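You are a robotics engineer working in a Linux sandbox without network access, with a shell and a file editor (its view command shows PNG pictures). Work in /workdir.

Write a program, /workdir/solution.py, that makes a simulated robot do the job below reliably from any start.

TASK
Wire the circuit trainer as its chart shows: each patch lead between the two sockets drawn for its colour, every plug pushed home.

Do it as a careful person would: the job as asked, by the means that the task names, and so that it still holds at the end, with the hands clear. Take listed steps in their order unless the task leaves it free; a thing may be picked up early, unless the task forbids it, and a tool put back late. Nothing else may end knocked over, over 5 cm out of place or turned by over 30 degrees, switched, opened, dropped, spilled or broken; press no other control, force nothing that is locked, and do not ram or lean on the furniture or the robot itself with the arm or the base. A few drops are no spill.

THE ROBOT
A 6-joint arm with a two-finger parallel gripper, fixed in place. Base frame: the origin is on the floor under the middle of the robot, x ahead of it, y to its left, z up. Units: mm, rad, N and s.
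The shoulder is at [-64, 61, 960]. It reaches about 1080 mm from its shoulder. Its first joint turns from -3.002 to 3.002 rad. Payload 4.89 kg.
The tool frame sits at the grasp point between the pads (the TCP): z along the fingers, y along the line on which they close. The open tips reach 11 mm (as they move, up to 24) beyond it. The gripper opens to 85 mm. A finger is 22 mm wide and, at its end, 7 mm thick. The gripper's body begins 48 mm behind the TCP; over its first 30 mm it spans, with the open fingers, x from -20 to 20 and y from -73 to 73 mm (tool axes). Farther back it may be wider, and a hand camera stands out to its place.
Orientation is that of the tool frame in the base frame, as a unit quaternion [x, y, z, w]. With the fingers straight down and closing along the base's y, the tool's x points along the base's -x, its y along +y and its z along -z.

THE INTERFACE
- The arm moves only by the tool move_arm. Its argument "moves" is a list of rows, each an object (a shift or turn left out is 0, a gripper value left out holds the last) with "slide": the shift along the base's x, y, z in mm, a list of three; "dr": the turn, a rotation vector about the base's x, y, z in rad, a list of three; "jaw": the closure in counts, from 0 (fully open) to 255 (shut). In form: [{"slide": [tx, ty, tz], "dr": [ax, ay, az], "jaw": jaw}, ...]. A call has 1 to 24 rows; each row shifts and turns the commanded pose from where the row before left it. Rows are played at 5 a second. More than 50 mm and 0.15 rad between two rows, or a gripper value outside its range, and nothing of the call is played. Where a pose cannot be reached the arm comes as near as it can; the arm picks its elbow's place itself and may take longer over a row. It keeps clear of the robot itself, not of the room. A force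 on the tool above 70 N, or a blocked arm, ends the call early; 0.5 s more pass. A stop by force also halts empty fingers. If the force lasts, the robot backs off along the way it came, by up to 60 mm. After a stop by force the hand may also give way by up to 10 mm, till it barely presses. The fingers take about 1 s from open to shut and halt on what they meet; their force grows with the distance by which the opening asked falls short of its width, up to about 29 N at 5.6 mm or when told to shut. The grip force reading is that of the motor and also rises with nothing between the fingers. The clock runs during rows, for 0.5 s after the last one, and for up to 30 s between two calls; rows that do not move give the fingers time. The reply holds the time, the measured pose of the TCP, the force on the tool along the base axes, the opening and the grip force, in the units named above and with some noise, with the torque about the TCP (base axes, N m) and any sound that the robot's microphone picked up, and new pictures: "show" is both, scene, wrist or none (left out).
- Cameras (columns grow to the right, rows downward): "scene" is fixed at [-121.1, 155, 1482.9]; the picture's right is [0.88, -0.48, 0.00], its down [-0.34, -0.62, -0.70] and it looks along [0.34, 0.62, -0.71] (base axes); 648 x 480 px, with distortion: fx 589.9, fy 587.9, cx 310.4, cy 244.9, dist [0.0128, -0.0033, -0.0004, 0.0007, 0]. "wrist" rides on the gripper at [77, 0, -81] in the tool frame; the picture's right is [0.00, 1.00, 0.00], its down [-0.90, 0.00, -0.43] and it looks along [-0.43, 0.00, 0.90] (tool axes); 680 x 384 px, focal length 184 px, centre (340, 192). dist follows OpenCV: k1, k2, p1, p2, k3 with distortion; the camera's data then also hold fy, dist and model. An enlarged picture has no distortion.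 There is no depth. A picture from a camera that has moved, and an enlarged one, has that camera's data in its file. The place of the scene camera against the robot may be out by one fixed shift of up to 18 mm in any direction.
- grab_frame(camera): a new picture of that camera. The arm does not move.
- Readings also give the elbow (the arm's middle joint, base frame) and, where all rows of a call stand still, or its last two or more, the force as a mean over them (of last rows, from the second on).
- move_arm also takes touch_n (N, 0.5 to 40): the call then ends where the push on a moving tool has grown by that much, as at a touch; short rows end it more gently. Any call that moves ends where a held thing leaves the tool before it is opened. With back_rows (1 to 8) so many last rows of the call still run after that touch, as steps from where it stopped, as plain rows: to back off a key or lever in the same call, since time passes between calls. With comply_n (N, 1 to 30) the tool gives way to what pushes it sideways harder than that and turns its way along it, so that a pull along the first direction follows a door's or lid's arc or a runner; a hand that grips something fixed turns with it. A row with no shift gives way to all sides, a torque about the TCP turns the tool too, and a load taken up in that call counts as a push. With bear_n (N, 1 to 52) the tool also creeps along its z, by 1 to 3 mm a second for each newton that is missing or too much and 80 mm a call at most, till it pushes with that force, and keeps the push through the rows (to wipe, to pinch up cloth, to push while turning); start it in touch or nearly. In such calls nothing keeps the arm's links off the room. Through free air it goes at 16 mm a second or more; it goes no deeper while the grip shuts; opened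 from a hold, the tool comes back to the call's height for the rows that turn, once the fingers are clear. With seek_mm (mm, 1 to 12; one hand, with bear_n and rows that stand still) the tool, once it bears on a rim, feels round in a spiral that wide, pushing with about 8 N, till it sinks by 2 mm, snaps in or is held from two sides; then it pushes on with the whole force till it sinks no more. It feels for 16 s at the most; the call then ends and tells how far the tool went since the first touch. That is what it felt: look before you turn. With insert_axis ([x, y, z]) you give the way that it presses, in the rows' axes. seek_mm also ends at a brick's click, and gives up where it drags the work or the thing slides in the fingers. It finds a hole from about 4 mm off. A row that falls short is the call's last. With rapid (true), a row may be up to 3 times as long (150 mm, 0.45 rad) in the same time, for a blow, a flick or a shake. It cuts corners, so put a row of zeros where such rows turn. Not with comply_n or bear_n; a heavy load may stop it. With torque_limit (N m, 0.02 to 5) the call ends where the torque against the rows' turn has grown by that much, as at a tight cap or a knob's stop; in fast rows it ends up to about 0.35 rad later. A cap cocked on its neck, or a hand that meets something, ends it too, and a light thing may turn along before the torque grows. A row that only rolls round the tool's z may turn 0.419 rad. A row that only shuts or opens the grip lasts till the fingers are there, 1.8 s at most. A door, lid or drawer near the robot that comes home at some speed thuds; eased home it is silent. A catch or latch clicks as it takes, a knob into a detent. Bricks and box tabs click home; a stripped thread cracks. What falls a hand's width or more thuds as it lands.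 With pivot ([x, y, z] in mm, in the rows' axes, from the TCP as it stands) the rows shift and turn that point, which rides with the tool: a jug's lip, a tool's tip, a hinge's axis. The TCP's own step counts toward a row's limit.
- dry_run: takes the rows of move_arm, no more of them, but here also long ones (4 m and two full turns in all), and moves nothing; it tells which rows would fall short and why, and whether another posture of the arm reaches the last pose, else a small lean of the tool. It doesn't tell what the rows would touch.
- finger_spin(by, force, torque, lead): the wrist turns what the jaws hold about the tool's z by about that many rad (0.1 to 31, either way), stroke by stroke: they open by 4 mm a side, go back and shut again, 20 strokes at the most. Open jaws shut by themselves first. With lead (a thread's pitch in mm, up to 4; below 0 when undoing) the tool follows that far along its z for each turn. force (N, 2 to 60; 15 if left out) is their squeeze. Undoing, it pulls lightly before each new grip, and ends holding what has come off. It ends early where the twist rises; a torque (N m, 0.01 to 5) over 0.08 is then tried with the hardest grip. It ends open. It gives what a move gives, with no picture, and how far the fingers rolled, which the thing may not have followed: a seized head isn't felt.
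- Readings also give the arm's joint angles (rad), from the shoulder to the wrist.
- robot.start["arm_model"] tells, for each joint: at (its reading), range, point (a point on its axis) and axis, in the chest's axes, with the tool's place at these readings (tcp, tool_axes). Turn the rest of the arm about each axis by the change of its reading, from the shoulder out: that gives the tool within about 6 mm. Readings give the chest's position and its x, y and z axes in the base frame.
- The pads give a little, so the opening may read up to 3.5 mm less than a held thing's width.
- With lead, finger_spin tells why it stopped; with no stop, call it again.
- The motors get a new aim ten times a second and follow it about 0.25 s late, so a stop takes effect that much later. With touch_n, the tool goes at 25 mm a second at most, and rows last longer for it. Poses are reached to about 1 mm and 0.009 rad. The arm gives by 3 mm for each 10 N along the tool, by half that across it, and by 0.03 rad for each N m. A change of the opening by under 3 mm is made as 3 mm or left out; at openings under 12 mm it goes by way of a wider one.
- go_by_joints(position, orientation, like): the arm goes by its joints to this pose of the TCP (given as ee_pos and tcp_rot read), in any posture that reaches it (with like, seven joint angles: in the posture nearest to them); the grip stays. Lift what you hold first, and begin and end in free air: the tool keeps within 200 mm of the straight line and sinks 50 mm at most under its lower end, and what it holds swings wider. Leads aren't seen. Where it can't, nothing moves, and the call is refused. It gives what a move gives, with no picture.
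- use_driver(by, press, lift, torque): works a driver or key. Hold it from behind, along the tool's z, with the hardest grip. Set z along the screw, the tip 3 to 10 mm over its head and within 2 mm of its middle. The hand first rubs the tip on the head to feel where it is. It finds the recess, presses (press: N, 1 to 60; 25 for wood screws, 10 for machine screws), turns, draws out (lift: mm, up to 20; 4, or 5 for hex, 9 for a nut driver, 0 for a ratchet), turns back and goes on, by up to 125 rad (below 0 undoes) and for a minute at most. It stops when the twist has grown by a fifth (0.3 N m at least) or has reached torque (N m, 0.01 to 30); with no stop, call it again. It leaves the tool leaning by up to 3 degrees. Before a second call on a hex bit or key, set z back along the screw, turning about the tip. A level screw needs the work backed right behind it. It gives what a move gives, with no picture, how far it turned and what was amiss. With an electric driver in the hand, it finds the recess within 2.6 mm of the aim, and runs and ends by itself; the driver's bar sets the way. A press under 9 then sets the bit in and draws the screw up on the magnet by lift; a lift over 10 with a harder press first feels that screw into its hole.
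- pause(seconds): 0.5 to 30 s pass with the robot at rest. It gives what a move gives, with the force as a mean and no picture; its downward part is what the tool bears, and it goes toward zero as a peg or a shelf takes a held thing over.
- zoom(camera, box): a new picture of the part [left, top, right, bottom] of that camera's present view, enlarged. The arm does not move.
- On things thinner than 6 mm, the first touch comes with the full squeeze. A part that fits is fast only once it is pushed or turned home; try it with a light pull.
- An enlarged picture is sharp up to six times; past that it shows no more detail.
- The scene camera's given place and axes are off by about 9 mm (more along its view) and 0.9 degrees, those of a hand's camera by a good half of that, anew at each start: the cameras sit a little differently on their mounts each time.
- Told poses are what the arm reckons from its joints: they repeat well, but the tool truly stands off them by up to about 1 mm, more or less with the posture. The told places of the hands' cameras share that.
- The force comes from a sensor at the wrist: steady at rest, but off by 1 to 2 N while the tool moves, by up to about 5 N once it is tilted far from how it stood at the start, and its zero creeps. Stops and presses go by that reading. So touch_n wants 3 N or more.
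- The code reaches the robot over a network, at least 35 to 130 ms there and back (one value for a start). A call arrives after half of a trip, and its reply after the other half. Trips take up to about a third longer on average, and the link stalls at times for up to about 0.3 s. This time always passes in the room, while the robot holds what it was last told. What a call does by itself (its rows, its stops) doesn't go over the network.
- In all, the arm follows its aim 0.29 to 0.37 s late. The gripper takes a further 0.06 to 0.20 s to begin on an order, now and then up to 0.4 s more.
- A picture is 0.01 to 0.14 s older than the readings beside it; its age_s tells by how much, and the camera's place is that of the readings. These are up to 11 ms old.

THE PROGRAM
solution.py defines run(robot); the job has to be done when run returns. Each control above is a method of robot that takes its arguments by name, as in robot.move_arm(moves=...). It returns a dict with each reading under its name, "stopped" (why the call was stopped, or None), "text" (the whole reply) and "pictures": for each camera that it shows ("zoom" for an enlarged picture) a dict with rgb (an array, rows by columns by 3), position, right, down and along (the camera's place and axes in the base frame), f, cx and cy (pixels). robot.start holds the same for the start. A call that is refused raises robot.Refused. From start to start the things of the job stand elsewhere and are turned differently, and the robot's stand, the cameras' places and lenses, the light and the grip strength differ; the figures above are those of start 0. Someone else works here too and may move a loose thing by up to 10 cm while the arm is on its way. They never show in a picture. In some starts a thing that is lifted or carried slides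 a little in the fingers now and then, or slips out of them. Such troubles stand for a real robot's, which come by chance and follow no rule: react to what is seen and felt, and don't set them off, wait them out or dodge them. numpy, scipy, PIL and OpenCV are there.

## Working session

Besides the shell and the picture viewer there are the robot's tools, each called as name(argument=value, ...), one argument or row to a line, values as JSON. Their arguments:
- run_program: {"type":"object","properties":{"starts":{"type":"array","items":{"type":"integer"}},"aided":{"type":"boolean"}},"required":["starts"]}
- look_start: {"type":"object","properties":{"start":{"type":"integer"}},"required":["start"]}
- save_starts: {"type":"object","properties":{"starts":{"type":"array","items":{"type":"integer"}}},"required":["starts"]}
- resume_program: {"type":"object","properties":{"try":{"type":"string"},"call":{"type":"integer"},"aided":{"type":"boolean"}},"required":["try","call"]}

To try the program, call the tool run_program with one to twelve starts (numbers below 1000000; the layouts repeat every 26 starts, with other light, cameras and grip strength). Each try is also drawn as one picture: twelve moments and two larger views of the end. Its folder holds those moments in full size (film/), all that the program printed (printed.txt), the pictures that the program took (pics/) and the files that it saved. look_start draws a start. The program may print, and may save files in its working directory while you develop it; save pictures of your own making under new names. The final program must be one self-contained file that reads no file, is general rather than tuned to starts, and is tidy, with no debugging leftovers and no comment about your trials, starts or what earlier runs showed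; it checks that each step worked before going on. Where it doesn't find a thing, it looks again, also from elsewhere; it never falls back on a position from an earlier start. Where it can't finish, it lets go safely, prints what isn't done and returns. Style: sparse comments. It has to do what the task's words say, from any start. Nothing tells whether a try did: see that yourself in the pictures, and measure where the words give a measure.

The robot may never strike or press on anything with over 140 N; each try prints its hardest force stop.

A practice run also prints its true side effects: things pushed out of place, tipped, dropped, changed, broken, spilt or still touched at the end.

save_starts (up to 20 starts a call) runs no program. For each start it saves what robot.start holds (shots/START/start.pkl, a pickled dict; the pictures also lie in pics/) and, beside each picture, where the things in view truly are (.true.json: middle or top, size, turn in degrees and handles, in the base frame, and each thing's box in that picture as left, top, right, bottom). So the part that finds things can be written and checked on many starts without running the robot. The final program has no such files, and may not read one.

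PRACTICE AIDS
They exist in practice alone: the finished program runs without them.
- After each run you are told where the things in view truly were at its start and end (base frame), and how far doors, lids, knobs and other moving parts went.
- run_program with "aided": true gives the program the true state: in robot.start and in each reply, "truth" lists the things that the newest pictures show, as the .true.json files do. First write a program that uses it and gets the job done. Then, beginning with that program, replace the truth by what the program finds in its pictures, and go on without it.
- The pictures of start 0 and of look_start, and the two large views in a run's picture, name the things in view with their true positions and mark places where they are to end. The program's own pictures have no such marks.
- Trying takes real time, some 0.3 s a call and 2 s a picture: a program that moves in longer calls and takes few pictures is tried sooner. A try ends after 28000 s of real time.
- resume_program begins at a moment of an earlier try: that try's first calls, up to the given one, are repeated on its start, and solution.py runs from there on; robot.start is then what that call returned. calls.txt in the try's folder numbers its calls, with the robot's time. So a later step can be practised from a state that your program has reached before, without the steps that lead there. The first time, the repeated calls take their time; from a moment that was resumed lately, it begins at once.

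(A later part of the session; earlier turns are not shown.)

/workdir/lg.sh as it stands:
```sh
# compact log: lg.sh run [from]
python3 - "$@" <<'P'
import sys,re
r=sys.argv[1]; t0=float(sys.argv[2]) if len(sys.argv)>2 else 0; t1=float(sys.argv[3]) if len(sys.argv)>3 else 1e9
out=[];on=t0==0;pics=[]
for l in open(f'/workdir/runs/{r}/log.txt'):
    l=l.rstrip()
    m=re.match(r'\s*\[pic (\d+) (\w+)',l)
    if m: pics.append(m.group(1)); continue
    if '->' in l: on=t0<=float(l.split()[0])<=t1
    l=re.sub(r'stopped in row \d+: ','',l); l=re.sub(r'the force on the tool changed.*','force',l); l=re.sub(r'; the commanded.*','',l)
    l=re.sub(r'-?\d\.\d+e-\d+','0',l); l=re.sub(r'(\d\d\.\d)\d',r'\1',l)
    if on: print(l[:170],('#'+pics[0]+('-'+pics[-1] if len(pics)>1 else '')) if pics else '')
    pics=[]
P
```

run_program(
  starts=[1,5],
)

```text
start 1: the program ran to its end; ended at 954 s after 539 calls; force stops 0; side effects: none; picture: runs/014_start1/film.png
truly, at the start (base frame, mm): red patch lead middle [293.0, 738.0, 742.0]; red patch plug middle [203.0, 795.0, 745.0], turned 47.0 degrees; red patch plug middle [229.0, 823.0, 745.0], turned 47.0 degrees; orange patch lead middle [85.0, 591.0, 742.0]; orange patch plug middle [4.0, 659.0, 745.0], turned 40.0 degrees; orange patch plug middle [33.0, 683.0, 745.0], turned 40.0 degrees; yellow patch lead middle [189.0, 614.0, 742.0]; yellow patch plug middle [92.0, 654.0, 745.0], turned 57.0 degrees; yellow patch plug middle [112.0, 686.0, 745.0], turned 57.0 degrees; green patch lead middle [-89.0, 403.0, 742.0]; green patch plug middle [-126.0, 503.0, 745.0], turned 10.0 degrees; green patch plug middle [-88.0, 509.0, 745.0], turned 10.0 degrees; blue patch lead middle [346.0, 819.0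, 742.0]; blue patch plug middle [247.0, 856.0, 745.0], turned 60.0 degrees; blue patch plug middle [266.0, 888.0, 745.0], turned 60.0 degrees; purple patch lead middle [185.0, 704.0, 742.0]
truly, at the end (base frame, mm): red patch lead middle [-1.0, 575.0, 762.0]; red patch plug middle [-121.0, 593.0, 780.0], turned 45.0 degrees; red patch plug middle [-22.0, 692.0, 780.0], turned 45.0 degrees; orange patch lead middle [109.0, 683.0, 759.0]; orange patch plug middle [1.0, 715.0, 780.0], turned 45.0 degrees; orange patch plug middle [77.0, 791.0, 780.0], turned 45.0 degrees; yellow patch lead middle [200.0, 789.0, 763.0]; yellow patch plug middle [176.0, 890.0, 780.0], turned 45.0 degrees; yellow patch plug middle [100.0, 814.0, 780.0], turned 45.0 degrees; green patch lead middle [212.0, 798.0, 758.0]; green patch plug middle [199.0, 913.0, 780.0], turned 45.0 degrees; green patch plug middle [127.0, 840.0, 780.0], turned -59.0 degrees; blue patch lead middle [154.0, 743.0, 771.0]; blue patch plug middle [149.0, 863.0, 780.0], turned -169.0 degrees; blue patch plug middle [28.0, 741.0, 780.0], turned 45.0 degrees; purple patch lead middle [56.0, 638.0, 764.0]
seated 14 True

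start 5: the program ran to its end; ended at 1026 s after 577 calls; force stops 0; side effects: none; picture: runs/014_start5/film.png
truly, at the start (base frame, mm): red patch lead middle [740.0, 279.0, 742.0]; red patch plug middle [702.0, 378.0, 745.0], turned 10.0 degrees; red patch plug middle [740.0, 385.0, 745.0], turned 10.0 degrees; orange patch lead middle [485.0, 349.0, 742.0]; orange patch plug middle [462.0, 452.0, 745.0], turned 2.0 degrees; orange patch plug middle [500.0, 453.0, 745.0], turned 2.0 degrees; yellow patch lead middle [568.0, 336.0, 742.0]; yellow patch plug middle [532.0, 436.0, 745.0], turned 10.0 degrees; yellow patch plug middle [569.0, 442.0, 745.0], turned 10.0 degrees; green patch lead middle [334.0, 267.0, 742.0]; green patch plug middle [299.0, 367.0, 745.0], turned 9.0 degrees; green patch plug middle [336.0, 373.0, 745.0], turned 9.0 degrees; blue patch lead middle [865.0, 303.0, 742.0]; blue patch plug middle [809.0, 393.0, 745.0], turned 22.0 degrees; blue patch plug middle [844.0, 407.0, 745.0], turned 22.0 degrees; purple patch lead middle [674.0, 351.0, 742.0]
truly, at the end (base frame, mm): red patch lead middle [408.0, 411.0, 772.0]; red patch plug middle [474.0, 504.0, 780.0], turned 179.0 degrees; red patch plug middle [334.0, 504.0, 780.0], turned 0.0 degrees; orange patch lead middle [562.0, 406.0, 759.0]; orange patch plug middle [506.0, 504.0, 780.0], turned 0.0 degrees; orange patch plug middle [614.0, 504.0, 780.0], turned 0.0 degrees; yellow patch lead middle [702.0, 406.0, 762.0]; yellow patch plug middle [754.0, 504.0, 780.0], turned 180.0 degrees; yellow patch plug middle [646.0, 504.0, 780.0], turned 40.0 degrees; green patch lead middle [737.0, 407.0, 767.0]; green patch plug middle [786.0, 504.0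, 780.0], turned 0.0 degrees; green patch plug middle [684.0, 504.0, 780.0], turned -178.0 degrees; blue patch lead middle [634.0, 415.0, 775.0]; blue patch plug middle [716.0, 504.0, 780.0], turned 178.0 degrees; blue patch plug middle [544.0, 504.0, 780.0], turned 0.0 degrees; purple patch lead middle [492.0, 412.0, 761.0]
 TROUBLE the lead slipped out
seated 14 True
```

```bash
cd /workdir; sh lg.sh 014_start1 | grep -v "^ check\|entered\|pushed\|^ *\(red\|orange\|yellow\|green\|blue\|purple\|black\) " | cut -c1-150 | head -150
```

```text
bench 0.98 [ 34.9 757.0 740.3] 2.35 [ 0.58 5.47 4.08 -0. -0.01 -0. ] 0.03 [14, 11, 13, 13, 10, 14] #0-5
chart True #6
chart True #7
23.7 orange -> 8 [-56. 54. 5.5] -0.08 0.94 
 plug [-57.5 54.5 5.5] -0.08 0.0 0.86 grip [-4.94 0.43 20.8] [-0.09 0.15 0. ] 23 1.14 0.00 #10-12
 there 0.99 #13
 gripped 10.8 27.4 [-0.12 -0.11 0.41] [0.57 0.56 0.87] 
 land from [-126.3 82.3 395. ] 
 in hand [-0.37 -0.15 0.51] -0.57 1.40 #14
 in hand [ 0. -0.3 0.69] -0.85 1.24 #15-16
 held gap -0.5 #17
 seated -0.5 #18
90.0 orange -> 5 [-182. 66. 5.5] 1.39 0.95 
 plug [-182.7 65.7 6.25] 1.43 0.01 0.85 grip [-0.68 -4.93 21.0] [1.43 0.15 0. ] 23 1.12 0.00 #21-23
 there 0.99 #24
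 gripped 11.2 27.2 [ 0.14 0.28 -0.13] [ 0.23 0.18 -0.44] 
 in hand [ 1.28 -0.22 0.2 ] 0 1.41 #25
 in hand [ 1.39 -0.53 -0.22] -0.57 1.18 #26-27
 held gap -0.25 #28
 seated -0.5 #29
140.2 black -> 1 [-82. 176. 5.5] 0.17 0.93 
 plug [-83.7 175.5 5.5 ] 0.17 0.0 0.78 grip [-4.89 -0.86 20.8] [0.17 0.15 0. ] 23 1.14 0.00 #32-34
 there 0.99 #35
 gripped 10.8 26.5 [-0.37 0.2 0.24] [-0.68 -0.04 0.47] 
 land from [-126.3 57.6 395. ] 
 in hand [ 0.89 -0.22 0.34] -0.57 1.47 #36
 in hand [ 0.4 -0.15 1.42] -2.00 1.16 #37-38
 missed! [-13.6 -0.19 0.07] [-0.14 -0.57 -0.4 ] 
 STOP it sank and bears again, or is held from two sides 
 sought [-5.58 -0.06 1.47] [-5.93 -0.59 1.41] it sank and bears again, or is held from two sides 
 held gap -0.75 #39
 seated -0.5 #40
210.3 black -> 3 [-182. 76. 5.5] -1.48 0.78 
 plug [-182.2 76.5 5.5 ] -1.42 0.0 0.77 grip [-0.74 4.91 20.8] [-1.42 0.15 0. ] 23 1.07 0.00 #43-45
 there 0.98 #46
 gripped 10.8 27.0 [-0.37 -0.03 0.14] [ 1.01 -0.11 0.17] 
 in hand [ 0.87 -0.15 0.83] -0.28 1.45 #47
 in hand [ 1.39 -0.15 0.28] -0.57 1.24 #48-49
 held gap -0.5 #50
 seated -0.25 #51
260.8 red -> 0 [ -98. -148. 5.5] 0 0.99 
 plug [ -98.7 -146.7 5.75] 0.02 0.0 0.84 grip [-4.96 -0.12 20.8] [0.02 0.15 0. ] 23 1.08 0.00 #54-56
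 there 0.99 #57
 gripped 10.8 27.0 [-0.37 -0.18 -0.26] [0.18 0.04 0.12] 
 land from [-126.3 89.6 395. ] 
 in hand [ 0.2 -0.15 0.53] -0.85 1.42 #58
 in hand [-0.05 -0.15 0.99] -1.14 1.21 #59-60
 missed! [-11.3 -0.07 0.75] [-0.78 -0.07 0.9 ] 
 STOP it sank and bears again, or is held from two sides 
 sought [-4.53 -0.08 1.85] [-6.98 -0.42 1.47] it sank and bears again, or is held from two sides 
 held gap -0.5 #61
 seated -0.75 #62
332.0 red -> 4 [-182. 104. 5.5] -1.48 0.96 
 plug [-181.7 104.5 5.5 ] -1.44 0.0 0.83 grip [-2.6 4.68 20.8] [-1.45 0.15 0. ] 23 1.18 0.00 #65-67
 there 0.99 #68
 gripped 10.8 27.0 [-0.04 0.05 -0.44] [ 0.21 0.05 -0.33] 
 in hand [ 0.4 -0.22 0.9 ] -0.57 1.42 #69
 in hand [ 1.04 -0.07 0.48] -2.29 1.08 #70-71
 held gap -0.5 #72
 seated -0.75 #73
381.9 green -> 13 [-72. 298. 5.5] -0.61 0.99 
 plug [-71.5 297.7 5.5 ] -0.62 0.0 0.85 grip [-4.03 2.9 20.8] [-0.62 0.15 0. ] 23 1.05 0 #76-78
 there 1.0 #79
 gripped 10.8 27.1 [-0.35 0.21 -0.17] [-0. 0.01 0.57] 
 land from [-163.1 -86.8 395. ] 
 in hand [ 0.04 -0.3 -0.31] -0.85 1.40 #80
 in hand [ 0.12 -0.3 0.46] -0.57 1.19 #81-82
 held gap -0.25 #83
 seated -0.25 #84
453.8 green -> 10 [-224. -114. 5.5] 2.00 0.96 
 plug [-223.2 -113.7 6.5 ] 2.00 0.01 0.86 grip [ 0.58 -5.22 21.2] [ 2.01 0.15 -0.08] 23 1.29 0.00 #87-89
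 there 1.0 #90
 gripped 10.8 26.7 [-0.02 0.01 -0.16] [-1.18 -1.29 -0.23] 
 in hand [ 0.95 -0.3 0.23] -0.85 1.38 #91
 in hand [ 1.22 -0.22 0.15] -1.14 1.26 #92-93
 held gap -0.25 #94
 seated -0.75 #95
515.2 purple -> 7 [-44. -86. 5.5] 0 0.99 
 plug [-45.7 -85.5 5.5 ] 0.01 0.0 0.89 grip [-10.8 1.86 21.9 ] [0.01 0.45 0. ] 23 1.78 0.02 #98-100
 there 1.0 #101
 gripped 11.2 26.9 [-1.2 -0.62 0.24] [ 0.32 -0.11 0.15] 
 land from [-126.3 120.3 395. ] 
 in hand [-0.43 -0.15 0.5 ] -0.28 1.04 #102
 in hand [-0.57 0. 0.76] -0.28 1.20 #103-104
 held gap -0.75 #105
 seated -0.5 #106
582.3 purple -> 2 [-174. 104. 5.5] 1.39 0.98 
 plug [-174. 104. 5.5] 1.35 0.0 0.88 grip [-1.04 -4.85 20.8] [1.36 0.15 0. ] 23 1.11 0.00 #109-111
 there 1.0 #112
 gripped 11.2 26.7 [-0.37 0.04 -0.12] [ 0.08 -0.11 0.07] 
 in hand [ 1.24 -0.15 1.18] 0 1.30 #113
 in hand [ 1.26 -0.15 0.69] -0.85 1.09 #114-115
 held gap -0.75 #116
 seated -0.75 #117
632.2 blue -> 6 [ -76. -260. 5.5] 0.17 0.99 
 plug [ -77. -258. 5.5] 0.26 0.0 0.84 grip [-4.79 -1.28 20.8] [0.26 0.15 0. ] 23 1.05 0.00 #120-122
 there 0.99 #123
 gripped 10.8 27.2 [-0.84 -0.09 -0.07] [ 0.13 0.07 -0.43] 
 land from [-126.3 -120.3 395. ] 
 in hand [-0.03 -0.15 0.5 ] -0.57 1.39 #124
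 in hand [-0.06 -0.38 0.64] -0.57 1.27 #125-126
 held gap -0.5 #127
 seated -0.75 #128
698.5 blue -> 11 [-188. -94. 5.5] -1.65 0.99 
 plug [-188. -93.7 5.75] -1.68 0.0 0.88 grip [ 0.56 4.93 20.8] [-1.68 0.15 0. ] 23 1.18 0.00 #131-133
 there 0.99 #134
 gripped 11.2 26.8 [-0.57 0.17 0.39] [ 0.19 -0.15 -0.58] 
 in hand [0.84 0.07 0.8 ] -0.57 1.38 #135
 in hand [ 0.95 -0.3 0.74] -0.85 1.16 #136-137
 held gap -0.5 #138
 seated -0.5 #139
749.5 yellow -> 12 [-110. -6. 5.5] 0.17 0.95 
 plug [-111.2 -5.75 5.5 ] 0.22 0.0 0.82 grip [-61.8 -15.3 19. ] [0.32 0. 0. ] 15 2.33 0.00 cable! #142-144
 there 0.90 #145
 gripped 2.8 26.9 [-0.59 0.21 0.11] [-0.13 -0.09 -0.16] 
 laying down! 
 lay down at -194.0 9.25 -1.12 
 land from [-134.0 200.0 395. ] 
808.5 yellow -> 9 [-218. 0. 5.5] -0.95 0.98 
 plug [-217. -0.5 6.75] -0.97 0.08 0.81 grip [-2.78 4.08 21.9] [-0.97 0.15 0. ] 23 1.07 0.00 #148-150
 there 0.99 #151
 gripped 11.2 26.4 [-1.1 0.08 0.28] [ 0.38 0.54 -0.44] 
 land from [-139.2 -207.0 395. ] 
 in hand [0.03 0. 0.6 ] 0.28 1.25 #152
 in hand [-0.13 0. 0.42] 0.28 1.28 #153-154
 held gap -0.25 #155
 seated -0.5 #156
876.3 yellow -> 12 [-184. -172. 5.5] -2.09 0.99 
 plug [-183.5 -169.7 6. ] -2.14 0.02 0.89 grip [ 2.7 4.19 21.1] [-2.14 0.15 0. ] 23 1.05 0.00 #159-161
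 there 0.97 #162
 gripped 10.8 26.5 [-0.46 0.29 0.14] [ 0.31 -0.42 0.36] 
 in hand [1.47 0. 0.23] -2.00 1.38 #163
 in hand [ 1.46 -0.3 0.39] -2.57 1.26 #164-165
 held gap -0.5 #166
 seated -0.25 #167
```

View /workdir/runs/014_start5/film.png

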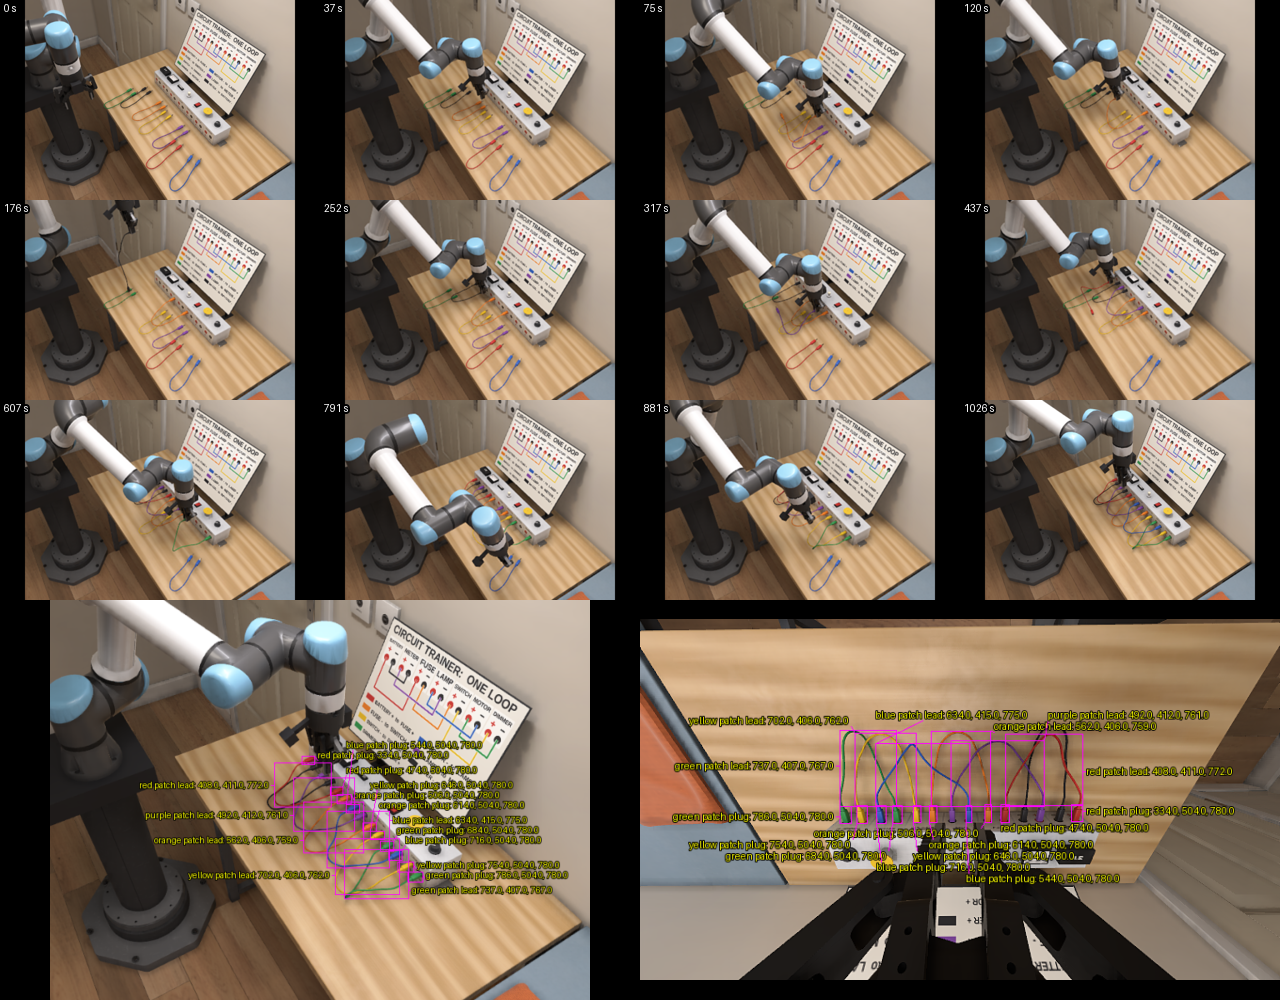

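```bash
cd /workdir && ls && wc -l src/*.py && cat mk.sh lg.sh && cat src/10_base.py src/20_trainer.py
```

```text
__pycache__
ba0.py
ba1.py
ds.py
exp1.py
exp2.py
explib.py
kv.py
lg.sh
lib.py
mk.sh
mont.py
old
pics
runs
shots
solution.py
src
start0
t1.py
t2.py
t3.py
t4.py
t_arm.py
t_black.py
t_col.py
t_est.py
t_est2.py
t_est3.py
t_find.py
t_hand.py
t_ov.py
t_ov2.py
t_plug.py
t_prof.py
t_reach.py
t_show.py
util.py
view
  104 src/10_base.py
  133 src/20_trainer.py
  259 src/30_plugs.py
  129 src/40_arm.py
   83 src/50_grips.py
  475 src/60_job.py
   44 src/90_dev.py
 1227 total
cd /workdir; cat src/[1-8]*.py src/90_dev.py > solution.py; python3 -m py_compile solution.py; rm -f log.txt
# compact log: lg.sh run [from]
python3 - "$@" <<'P'
import sys,re
r=sys.argv[1]; t0=float(sys.argv[2]) if len(sys.argv)>2 else 0; t1=float(sys.argv[3]) if len(sys.argv)>3 else 1e9
out=[];on=t0==0;pics=[]
for l in open(f'/workdir/runs/{r}/log.txt'):
    l=l.rstrip()
    m=re.match(r'\s*\[pic (\d+) (\w+)',l)
    if m: pics.append(m.group(1)); continue
    if '->' in l: on=t0<=float(l.split()[0])<=t1
    l=re.sub(r'stopped in row \d+: ','',l); l=re.sub(r'the force on the tool changed.*','force',l); l=re.sub(r'; the commanded.*','',l)
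    l=re.sub(r'-?\d\.\d+e-\d+','0',l); l=re.sub(r'(\d\d\.\d)\d',r'\1',l)
    if on: print(l[:170],('#'+pics[0]+('-'+pics[-1] if len(pics)>1 else '')) if pics else '')
    pics=[]
P
"""Wire the circuit trainer as its chart shows.

Work is done in the bench frame: origin on the table under the middle of the socket row,
x into the trainer's front, y to the left, z up. A heading of 0 points at the trainer.
"""
from dataclasses import dataclass
from itertools import permutations, product

import cv2
import numpy as np
from scipy.optimize import least_squares, linear_sum_assignment
from scipy.spatial.transform import Rotation

COLOURS = ("red", "orange", "yellow", "green", "blue", "purple", "black")
CHART_INKS = np.array([[0.85, 0.24, 0.24], [1.0, 0.56, 0.22], [1.0, 0.85, 0.26], [0.26, 0.6, 0.36],
                       [0.25, 0.43, 0.85], [0.6, 0.34, 0.75], [0.22, 0.22, 0.23]])  # relative to the paper
# log(R/G), log(G/B) and brightness against the wood, in three lights: the lead colours, then the background.
SHADES = np.array([[[0.65, -0.22, -0.1], [0.85, -0.2, -0.22], [0.8, 0.0, -0.4]],
                   [[0.32, 0.25, 0.0], [0.39, 0.52, -0.11], [0.48, 0.9, -0.3]],
                   [[0.0, 0.62, 0.03], [0.02, 0.9, -0.06], [0.04, 1.25, -0.2]],
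                   [[-0.7, 0.1, -0.12], [-0.95, 0.3, -0.22], [-0.7, 0.38, -0.38]],
                   [[-0.45, -0.75, -0.05], [-0.6, -0.85, -0.17], [-0.35, -0.65, -0.36]],
                   [[0.13, -0.75, 0.0], [0.27, -0.92, -0.1], [0.28, -0.62, -0.33]],
                   [[-0.16, -0.31, -0.24], [-0.13, -0.25, -0.45], [-0.02, -0.08, -0.58]],
                   [[0.0, 0.0, 0.05], [0.04, 0.08, -0.22], [-0.17, -0.28, 0.12]]])
PARTS = ("BATTERY", "METER", "FUSE", "LAMP", "SWITCH", "MOTOR", "DIMMER")

# Sizes in mm.
USUAL_TABLE = 740.0
SOCKET_Z = 40.5
SOCKETS = np.array([[0.0, 70.0 * (3 - i // 2) + 16.0 - 32.0 * (i % 2), SOCKET_Z] for i in range(14)])
TRAINER_TOP, TRAINER_SIDE = 75.0, 250.0
TABLE_LOW, TABLE_HIGH = (-298, -470), (90, 470)
BODY, HALF, PIN, BOOT = 13.0, 5.5, 15.0, 9.0  # plug: half length, half width, pin and boot lengths
TIPS = 24.0  # nearly shut finger tips beyond the TCP

X, Y, Z = np.eye(3)
HOMES = SOCKETS - BODY * X
FINGERS_DOWN = np.diag([-1.0, 1.0, -1.0])


class Trouble(Exception):
    """A step did not work."""


def wrap(angle):
    return (angle + np.pi) % (2 * np.pi) - np.pi


def turn(axis, angle):
    return Rotation.from_rotvec(axis * angle).as_matrix()


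def ahead(heading):
    return np.array([np.cos(heading), np.sin(heading), 0.0])


def socket_name(index):
    return PARTS[index // 2] + "+-"[index % 2]


@dataclass
class Frame:
    origin: np.ndarray
    yaw: float

    def to_base(self, points):
        return self.origin + np.asarray(points) @ turn(Z, self.yaw).T

    def from_base(self, points):
        return (np.asarray(points) - self.origin) @ turn(Z, self.yaw)


BASE = Frame(np.zeros(3), 0.0)


class View:
    """A picture with its camera placed in a frame; mount corrects the told camera pose."""

    def __init__(self, picture, frame=BASE, mount=np.zeros(6)):
        self.picture = picture
        self.rgb = picture["rgb"]
        axes = np.column_stack([picture[k] for k in ("right", "down", "along")])
        self.position = frame.from_base(picture["position"] + axes @ mount[:3])
        self.axes = turn(Z, -frame.yaw) @ axes @ Rotation.from_rotvec(mount[3:]).as_matrix()
        self.focal = np.array([picture["f"], picture.get("fy", picture["f"])])
        self.centre = np.array([picture["cx"], picture["cy"]]) - 0.5

    def project(self, points):
        local = (np.asarray(points) - self.position) @ self.axes
        return self.centre + self.focal * local[..., :2] / np.maximum(local[..., 2:], 1e-3)

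    def at_height(self, pixel, z):
        ray = self.axes @ np.append((np.asarray(pixel) - self.centre) / self.focal, 1.0)
        return self.position + ray * (z - self.position[2]) / ray[2]

    def sample(self, image, points):
        """Values of an image at a 2D array of points; 0 outside the picture."""
        pixels = np.clip(self.project(points), -99, 9999).astype(np.float32)
        return cv2.remap(image, pixels[..., 0], pixels[..., 1], cv2.INTER_LINEAR)


def grid(origin, across, down, columns, rows):
    return origin + np.asarray(columns)[None, :, None] * across + np.asarray(rows)[:, None, None] * down


# ---------------------------------------------------------------- trainer and chart

def tone_maps(rgb):
    """Rough maps of pale, dark, yellow, red and wooden areas."""
    hue, sat, val = cv2.split(cv2.cvtColor(rgb.astype(np.float32) / 255, cv2.COLOR_RGB2HSV))
    val /= np.percentile(val, 90)
    maps = dict(pale=(sat < 0.25) & (val > 0.55), dark=val < 0.4,
                yellow=(hue > 41) & (hue < 68) & (sat > 0.6) & (val > 0.5),
                red=((hue < 14) | (hue > 340)) & (sat > 0.5),
                wood=(hue > 18) & (hue < 52) & (sat > 0.3))
    return {k: m.astype(np.float32) for k, m in maps.items()}


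def find_trainer(view):
    """Rough bench frame from the look of the trainer's top, with a score from 0 to 1."""
    top = TRAINER_TOP
    disc = np.array([50.0, -140.0, top + 31])
    row = np.linspace(-235, 235, 12)
    marks = [("pale", [[12, y, top] for y in row]),
             ("pale", [[x, y, top] for x in (30, 55, 80) for y in (35, -35, -240)]),
             ("dark", [[x, y, top + 18] for x in (40, 60) for y in (190, 230)]),
             ("dark", [[50, -210, top + 8]]),
             ("red", [[50, -70, top + 8]]),
             ("yellow", [disc + 10 * ahead(a) for a in np.arange(6)]),
             ("wood", [[-30, y, 0] for y in row])]
    maps = {k: cv2.GaussianBlur(m, (0, 0), 1.5) for k, m in tone_maps(view.rgb).items()}

    def best_of(poses):
        cos, sin = np.cos(poses[:, 3:]), np.sin(poses[:, 3:])
        score = 0
        for tone, points in marks:
            x, y, z = (np.array(points, float) - disc).T
            placed = poses[:, None, :3] + np.stack([cos * x - sin * y, sin * x + cos * y, z + 0 * cos], -1)
            score = score + view.sample(maps[tone], placed).mean(1) / len(marks)
        return score.max(), poses[score.argmax()]

    blobs = cv2.morphologyEx((maps["yellow"] > 0.5).astype(np.uint8), cv2.MORPH_OPEN, np.ones((3, 3)))
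    steps = np.array([[x, y, 0, a] for x in range(-8, 9, 4) for y in range(-8, 9, 4)
                      for a in np.arange(-np.pi, np.pi, 0.02)])
    found = [best_of(steps + np.append(view.at_height(seed, USUAL_TABLE + disc[2]), 0))
             for seed in cv2.connectedComponentsWithStats(blobs)[3][1:]]
    if not found:
        return 0.0, None
    score, pose = max(found, key=lambda f: f[0])
    return score, Frame(pose[:3] - turn(Z, pose[3]) @ disc, pose[3])


def find_sockets(view):
    """Pixels of the printed socket discs, by socket number."""
    step = 0.25
    ys, zs = np.arange(-310, 310, step), np.arange(-15, 100, step)
    face = view.sample(view.rgb, grid(0.0, Y, Z, ys, zs)).astype(np.float32)
    green = cv2.GaussianBlur(face[..., 1], (0, 0), 1.5)
    paper = cv2.morphologyEx(green, cv2.MORPH_CLOSE, np.ones((101, 101)))
    discs = []
    for outline in cv2.findContours((green < 0.62 * paper).astype(np.uint8), cv2.RETR_LIST,
                                    cv2.CHAIN_APPROX_NONE)[0]:
        m = cv2.moments(outline)
        radius = cv2.minEnclosingCircle(outline)[1]
        if 110 < m["m00"] * step ** 2 < 300 and m["m00"] > 0.72 * np.pi * radius ** 2:
            u, v = m["m10"] / m["m00"], m["m01"] / m["m00"]
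            r, g, _ = face[int(v), max(int(u) - 24, 0):int(u) + 25].mean(0)
            discs.append((ys[0] + u * step, zs[0] + v * step, r < 1.7 * g))
    if len(discs) < 4:
        return {}
    y, z, black = np.array(discs).T
    line = np.polyval(np.polyfit(y, z, 1, w=np.abs(z - np.median(z)) < 15), y)
    unlike = (black[:, None] != np.arange(14) % 2) | (np.abs(z - line) > 3)[:, None]
    tries = [np.abs(y[:, None] - SOCKETS[:, 1] * scale - shift) + 99 * unlike
             for scale in np.arange(0.88, 1.12, 0.01) for shift in range(-32, 33, 2)]
    gaps = min(tries, key=lambda g: np.minimum(g.min(1), 5).sum())
    return {int(g.argmin()): view.project([0, y[k], z[k]]) for k, g in enumerate(gaps) if g.min() < 4}


def calibrate(sightings, bench, mount):
    """Fit the bench frame and the hand camera's mounting error to the sockets seen."""

    def misses(p):
        frame = Frame(p[:3], p[3])
        return np.concatenate([(View(picture, frame, p[4:]).project(SOCKETS[list(seen)])
                                - list(seen.values())).ravel() * 184 / picture["f"]
                               for picture, seen in sightings])

    def residuals(p):
        return np.concatenate([misses(p) / 0.25, p[4:7] / 4, p[7:] / 0.007])

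    p = least_squares(residuals, np.r_[bench.origin, bench.yaw, mount], loss="soft_l1",
                      x_scale=[1, 1, 1, 0.003, 1, 1, 1, 0.003, 0.003, 0.003]).x
    return Frame(p[:3], p[3]), p[4:], np.median(np.abs(misses(p)))


def chart_plane(ys, heights):
    """Points on the leaning board behind the trainer, roughly."""
    return grid(np.array([110.0, 0, 90]), Y, np.array([0.3, 0, 0.954]), ys, heights)


def read_chart(view):
    """The two socket numbers for each colour, or None if the chart is not clear."""
    step = 0.5
    chart = view.sample(view.rgb, chart_plane(np.arange(300, -300, -step), np.arange(400, 60, -step)))
    chart = chart.astype(np.float32) + 1
    chart /= cv2.blur(cv2.morphologyEx(chart, cv2.MORPH_CLOSE, np.ones((71, 71))), (41, 41))
    ink = cv2.morphologyEx((chart[..., 1] < 0.6).astype(np.uint8), cv2.MORPH_OPEN,
                           cv2.getStructuringElement(cv2.MORPH_ELLIPSE, (13, 13)))
    _, _, stats, centres = cv2.connectedComponentsWithStats(ink)
    wide, high = stats[:, 2] * step, stats[:, 3] * step
    discs = centres[(wide > 10) & (wide < 22) & (high > 6) & (high < 24)]
    for u, v in discs:
        for slope in np.arange(-0.1, 0.1, 0.01):
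            row = discs[np.abs(discs[:, 1] - v - slope * (discs[:, 0] - u)) < 4 / step]
            row = row[np.argsort(row[:, 0])]
            gaps = np.diff(row[:, 0])
            if len(row) == 14 and gaps.max() < 1.6 * gaps.min():
                wiring = read_lines(chart, row, gaps.mean())
                if wiring:
                    return wiring
    return None


def read_lines(chart, discs, pitch):
    """Match the lines that leave the drawn sockets with the colours, two for each."""
    inks = []
    for u, v in discs:
        stub = chart[int(v + 0.55 * pitch):int(v + 0.75 * pitch), int(u - 0.25 * pitch):int(u + 0.25 * pitch)]
        stub = stub.mean(0)
        inks.append(stub[stub.sum(1).argmin()])
    misfit = np.linalg.norm(np.array(inks)[:, None] - np.repeat(CHART_INKS, 2, 0), axis=2)
    sockets, ends = linear_sum_assignment(misfit)
    if misfit[sockets, ends].max() > 0.35:
        return None
    return {colour: sockets[ends // 2 == k].tolist() for k, colour in enumerate(COLOURS)}
```

```bash
cd /workdir && cat src/30_plugs.py
```

```text
# ---------------------------------------------------------------- leads and plugs

@dataclass
class Plug:
    colour: str
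    centre: np.ndarray  # of the body
    heading: float
    pitch: float = 0.0  # pin down
    score: float = 0.0

    @property
    def axes(self):
        return turn(Z, self.heading) @ turn(Y, self.pitch)


def lattice(*ranges):
    return np.array(list(product(*ranges)), float)


def climb(value, start, steps, rounds=4):
    """Pattern search for a maximum; the steps are halved each round."""
    best = np.array(start, float)
    top = value(best)
    moves = np.concatenate([steps, np.negative(steps)])
    for size in 0.5 ** np.arange(rounds):
        for _ in range(12):
            values = [value(best + size * move) for move in moves]
            if max(values) <= top:
                break
            best, top = best + size * moves[np.argmax(values)], max(values)
    return best


def lead_maps(rgb):
    """For each pixel, its share of each lead colour."""
    red, green, blue = cv2.split(np.log(cv2.GaussianBlur(rgb.astype(np.float32), (0, 0), 0.8) + 4))
    shade = np.dstack([red - green, green - blue, 0.4 * (red + green + blue) / 3])
    wood = np.array([0.21, 0.34, np.median(shade[..., 2])])
    for spread in (0.25, 0.12):
        near = shade[::4, ::4][np.linalg.norm(shade[::4, ::4, :2] - wood[:2], axis=2) < spread]
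        if len(near) > 200:
            wood = np.median(near, 0)
    shade = (shade - wood).astype(np.float32)
    misfit = np.dstack([np.min([((shade - s) ** 2).sum(2) for s in lights], 0) for lights in np.float32(SHADES)])
    share = np.exp((misfit.min(2, keepdims=True) - misfit) / 0.03)
    return (share / share.sum(2, keepdims=True))[..., :len(COLOURS)]


PLUG_BODY = lattice((0.4 - BODY, BODY - 0.4), (0.4 - HALF, HALF - 0.4), (0.4 - HALF, HALF - 0.4))
PLUG_BOOT = np.array([[x, r * np.cos(a), r * np.sin(a)] for x, r in ((-BODY, 4.2), (-BODY - BOOT, 2.5))
                      for a in np.arange(8) * np.pi / 4])


def silhouette(view, centre, axes):
    """A plug's body and boot as a mask of the picture."""
    mask = np.zeros(view.rgb.shape[:2], np.uint8)
    for part in (PLUG_BODY, PLUG_BOOT):
        pixels = np.clip(view.project(centre + part @ axes.T), -9999, 9999)
        cv2.fillConvexPoly(mask, cv2.convexHull(np.int32(pixels * 16)), 255, cv2.LINE_AA, 4)
    return mask


def table_part(view, seated):
    """Where a hand camera picture looks at the table, past the gripper, the trainer and seated plugs."""
    rows, columns = np.indices(view.rgb.shape[:2])
    right, down = (columns - view.centre[0]) / view.focal[0], (rows - view.centre[1]) / view.focal[1]
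    hidden = (down > 0.13) & (np.abs(right) < 0.62 + down)
    rays = np.dstack([right, down, np.ones_like(down)]) @ view.axes.T
    spots = view.position[:2] + rays[..., :2] * view.position[2] / np.maximum(-rays[..., 2:], 1e-3)
    hidden |= ((spots < TABLE_LOW) | (spots > TABLE_HIGH)).any(2)
    behind = (spots[..., 0] + 1) / np.maximum(spots[..., 0] - view.position[0], 1e-3)
    hidden |= (behind > 0) & (np.abs(spots[..., 1] + behind * (view.position[1] - spots[..., 1])) < TRAINER_SIDE + 8)
    for socket in seated:
        hidden |= cv2.dilate(silhouette(view, HOMES[socket], np.eye(3)), np.ones((5, 5))) > 0
    return ~hidden


class Leads:
    """Where the leads lie, as far as some pictures agree."""

    def __init__(self, views, seated):
        self.views = views
        self.maps = [np.dstack([lead_maps(view.rgb), np.ones(view.rgb.shape[:2], np.float32)])
                     * table_part(view, seated)[..., None] for view in views]
        self.halves = [(m[..., :4].copy(), m[..., 4:].copy()) for m in self.maps]

    def shares(self, points):
        """Each colour's share at a 2D array of points, and where they are seen at all."""
        total, count, least = 0, 0, 1
        for view, halves in zip(self.views, self.halves):
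            values = np.dstack([view.sample(half, points) for half in halves])
            seen = values[..., -1:] > 0.99
            total, count = total + values[..., :-1] * seen, count + seen
            least = np.minimum(least, values[..., :-1].sum(2, keepdims=True) + ~seen)
        return np.clip(3 * total / np.maximum(count, 1) - 1, 0, least).astype(np.float32), count[..., 0] > 0

    def plugs(self, colours, low=TABLE_LOW, high=TABLE_HIGH, height=HALF):
        """Plug-shaped things of each colour at a height, best first."""
        shares, seen = self.shares(grid(height * Z, X, Y, np.arange(low[0], high[0]), np.arange(low[1], high[1])))
        bare = np.float32(seen - shares.sum(2))
        return {colour: [Plug(colour, np.append(spot + low, height), heading, 0.0, score)
                         for spot, heading, score in plug_shapes(shares[..., COLOURS.index(colour)].copy(), bare)]
                for colour in colours}

    def locate(self, rough):
        """The full pose of the plug near a rough one, or None."""
        colour, middle = rough.colour, rough.centre[:2]
        found = [plug for height in np.arange(HALF, 60, 5)
                 for plug in self.plugs([colour], middle - 55, middle + 55, height)[colour]]
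        if not found:
            return None
        plug = max(found, key=lambda p: p.score - np.linalg.norm(p.centre - rough.centre) / 150)
        evidence = [m[..., COLOURS.index(colour)] + m[..., :-1].sum(2) - m[..., -1] for m in self.maps]

        def masks(p):
            return [silhouette(view, p[:3], Plug(colour, p[:3], *p[3:]).axes) for view in self.views]

        def match(p):
            return sum(cv2.sumElems(cv2.multiply(e, mask, dtype=cv2.CV_32F))[0] for e, mask in zip(evidence, masks(p)))

        area = max(sum(mask.sum() for mask in masks(np.r_[plug.centre, plug.heading, 0])), 1)
        p = climb(lambda p: match(p) / area - 0.05 * abs(p[4]) - 0.1 * max(HALF + BODY * abs(p[4]) - p[2], 0),
                  np.r_[plug.centre, plug.heading, 0], np.r_[np.diag([2, 2, 2, 0.1, 0.1]), [[0, 0, 2, 0, 0.15]]])
        return Plug(colour, p[:3], p[3], p[4], match(p) / area)

    def cable(self, plug):
        """Points along a plug's cable, each with the heading there."""
        point, heading, pitch = plug.centre - (BODY + BOOT) * plug.axes[:, 0], plug.heading, plug.pitch
        bends = lattice(np.linspace(-0.6, 0.6, 13), np.linspace(-0.4, 0.4, 5))
        path = []
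        for _ in range(22):
            ways = -np.array([Plug("", point, heading + a, pitch + b).axes[:, 0] for a, b in bends])
            probes = point + ways[:, None] * np.array([4, 8, 12, 16])[:, None]
            probes[..., 2] = np.maximum(probes[..., 2], 2)
            scores = self.shares(probes)[0][..., COLOURS.index(plug.colour)].mean(1) - 0.15 * np.abs(bends).sum(1)
            best = scores.argmax()
            if scores[best] < 0.2:
                break
            point, heading, pitch = probes[best, :2].mean(0), heading + bends[best, 0], pitch + bends[best, 1]
            pitch = max(pitch, (2 - point[2]) / 16)
            path.append((point, heading))
        return path

    def lying_over(self, plug):
        """The colours that lie across a plug or its cable."""
        path = np.array([plug.centre + BODY * plug.axes[:, 0], plug.centre] + [point for point, _ in self.cable(plug)])
        shares = self.shares(np.linspace(path[:-1], path[1:], 8))[0].max((0, 1))
        return {colour for colour, share in zip(COLOURS, shares) if share > 0.8} - {plug.colour}


def plug_shapes(own, bare):
    """Place, heading and score of the plug outlines in a map with 1 mm cells."""
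    spots = np.argwhere(cv2.blur(own, (7, 7))[::2, ::2] > 0.55)[:30000, ::-1] * 2.0
    if not len(spots):
        return []
    evidence = own - bare
    parts = [(evidence, 0.7, lattice(np.linspace(-11.5, 11.5, 8), (-4, -1.5, 1.5, 4))),
             (evidence, 0.2, lattice((-20, -17, -14), (-1.8, 1.8))),
             (evidence, 0.1, lattice((-24, -27, -30), (0,))),
             (own, -0.35, lattice(np.linspace(-12, 12, 5), (-10, 10))),
             (own, -0.3, lattice((17, 20), (-4.5, -3.5, 3.5, 4.5))),
             (own, -0.15, lattice((33, 37), (-2, 0, 2))),
             (own, -0.15, lattice((-23, -26), (-6, 6)))]
    headings = np.arange(-np.pi, np.pi, np.pi / 36)
    scores = np.array([sum(weight * cv2.remap(image, np.float32(spots[:, None] + offsets @ turn(Z, h)[:2, :2].T),
                                              None, cv2.INTER_LINEAR).mean(1)
                           for image, weight, offsets in parts) for h in headings])
    found = []
    for k in np.argsort(-scores.max(0)):
        if scores[:, k].max() < 0.3 or len(found) == 4:
            break
        gaps = [np.abs((spots[k] - spot) @ turn(Z, heading)[:2, :2]) for spot, heading, _ in found]
        if all(along > 22 or across > 9 for along, across in gaps):
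            found.append((spots[k], headings[scores[:, k].argmax()], scores[:, k].max()))
    return found


def plug_edges(slant):
    """Groups of edge points of a plug seen from behind and above, and their normals in the picture."""
    down = np.array([np.cos(slant), 0, np.sin(slant)])
    bevel, cable, end, base = 1.6, 1.5, 2.5, 4.15
    arc, rear = np.linspace(-1, 1, 8), -BODY - BOOT

    def rim(x, radius, angles, up=1):
        return [((x, radius * np.sin(a), up * radius * np.cos(a)), (0.6 * np.sin(a), up * np.cos(a))) for a in angles]

    groups = [
        [(np.array([BODY - bevel, 3.5 * a, HALF - bevel]) + bevel * down, (0, 1)) for a in arc],
        [((BODY + PIN - 2) * X + 2 * (np.cos(a) * down + np.sin(a) * Y), (np.sin(a), np.cos(a))) for a in 1.2 * arc],
        [(np.array([bevel - BODY, np.sign(a) * 3.85 + a, bevel - HALF]) - (bevel - 0.45 * a * a) * down, (0.8 * a, -1))
         for a in arc],
        rim(rear, cable, 0.8 * arc), rim(rear, end, arc), rim(-BODY - 0.1, base, arc),
        rim(rear, end, np.sign(arc) * 0.75 + 0.65 * arc, -1),
        *([((rear + t * BOOT, side * (end + t * (base - end)), -0.3), (side, -0.2)) for t in 0.3 + 0.3 * arc]
          for side in (-1, 1))]
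    normals = np.array([[normal for _, normal in group] for group in groups], float)
    return (np.array([[point for point, _ in group] for group in groups], float),
            normals / np.linalg.norm(normals, axis=2, keepdims=True))


class CloseUp:
    """Matches a plug in a picture taken from behind it, near an expected pose."""
    # For each group of edges: the weight of its contrast, of the plug's colour inside it, and outside it.
    WEIGHTS = np.array([[3, 3, 2, 1, 2, 1, 2, 1, 1], [1, 0, 2, 0, 0, 0, 1.5, 0.8, 0.8], [-1.5, 0, -1.5, 0, 0, 0, 0, 0, 0]]) / 15
    CHANNELS = np.float32([[0.58, 0.58, 0.58], [1.4, -1.4, 0], [0.8, 0.8, -1.6]])

    def __init__(self, view, colour, centre, axes):
        self.view, self.centre, self.axes = view, centre, axes
        ray = (centre - view.position) @ axes
        self.slant = np.arctan2(ray[0], -ray[2])
        self.own = cv2.GaussianBlur(lead_maps(view.rgb)[..., COLOURS.index(colour)], (0, 0), 2)
        image = np.log(view.rgb.astype(np.float32) + 6) @ self.CHANNELS.T
        self.slopes = {blur: [cv2.Sobel(cv2.GaussianBlur(image, (0, 0), blur), -1, dx, 1 - dx, ksize=1) * blur
                              for dx in (1, 0)] for blur in (1.0, 2.5)}

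    def match(self, shifts, pitch, blur):
        points, normals = plug_edges(self.slant + pitch)
        placed = self.centre + (points.reshape(-1, 3) @ turn(Y, pitch).T + shifts[:, None]) @ self.axes.T
        across = sum(self.view.sample(slope, placed).reshape(-1, *points.shape) * normals[..., k, None]
                     for k, slope in enumerate(self.slopes[blur]))
        contrast = np.sqrt(np.linalg.norm(across.mean(2), axis=2))
        if self.slant + pitch > 1.1:  # the body hides the pin
            contrast[:, 1] = contrast.mean(1)
        outward = 1.2 * normals.reshape(-1, 2) @ self.view.axes[:, :2].T
        sides = [self.view.sample(self.own, placed + way * outward).reshape(-1, *points.shape[:2]).mean(2)
                 for way in (-1, 1)]
        return sum(values @ weights for values, weights in zip([contrast, *sides], self.WEIGHTS))

    def gap(self):
        """How far the plug stands out from the expected pose along its axis, or None if it is not there."""
        shifts = lattice(np.arange(-17, 1.5, 0.25), (-0.5, 0, 0.5), (0,))
        shift = shifts[self.match(shifts, 0.0, 2.5).argmax()]
        top = self.centre + (shift + lattice(range(-20, 11, 2), (-1.5, 1.5), (3.5,))) @ self.axes.T
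        return -shift[0] if self.view.sample(self.own, top[None]).mean() > 0.5 else None


def held_pose(closeups):
    """Shift and pitch of a held plug against its expected pose, and how well the pictures match them."""
    ways = turn(Y, -closeups[0].slant).T  # down the picture, across it, toward the camera

    def match(shifts, pitch, blur):
        return np.mean([closeup.match(shifts @ ways, pitch, blur) for closeup in closeups], 0)

    def merit(shifts, pitch, blur):
        depth = shifts[:, 2]
        surprise = np.minimum(0.003 * depth ** 2 + 2 * pitch ** 2, 0.02 + 0.001 * depth ** 2 + 0.2 * pitch ** 2)
        return match(shifts, pitch, blur) - surprise

    shifts = lattice(np.arange(-12, 12, 0.4), (-0.9, -0.3, 0.3, 0.9), (-5, -2, 0, 2, 5))
    pitches = np.arange(-0.48, 0.5, 0.04)
    merits = np.array([merit(shifts, pitch, 2.5) for pitch in pitches])
    row, column = np.unravel_index(merits.argmax(), merits.shape)
    pose = np.append(shifts[column], pitches[row])
    steps = np.r_[np.diag([0.3, 0.3, 1.5, 0.02]), [[0, 0, 1.5, 0.02], [0.15, 0, 1.5, 0.02]]]
    for blur in (2.5, 1.0):
        pose = climb(lambda p: merit(p[None, :3], p[3], blur)[0], pose, steps, 3)
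    return pose[:3] @ ways, pose[3], match(pose[None, :3], pose[3], 1.0)[0]
```

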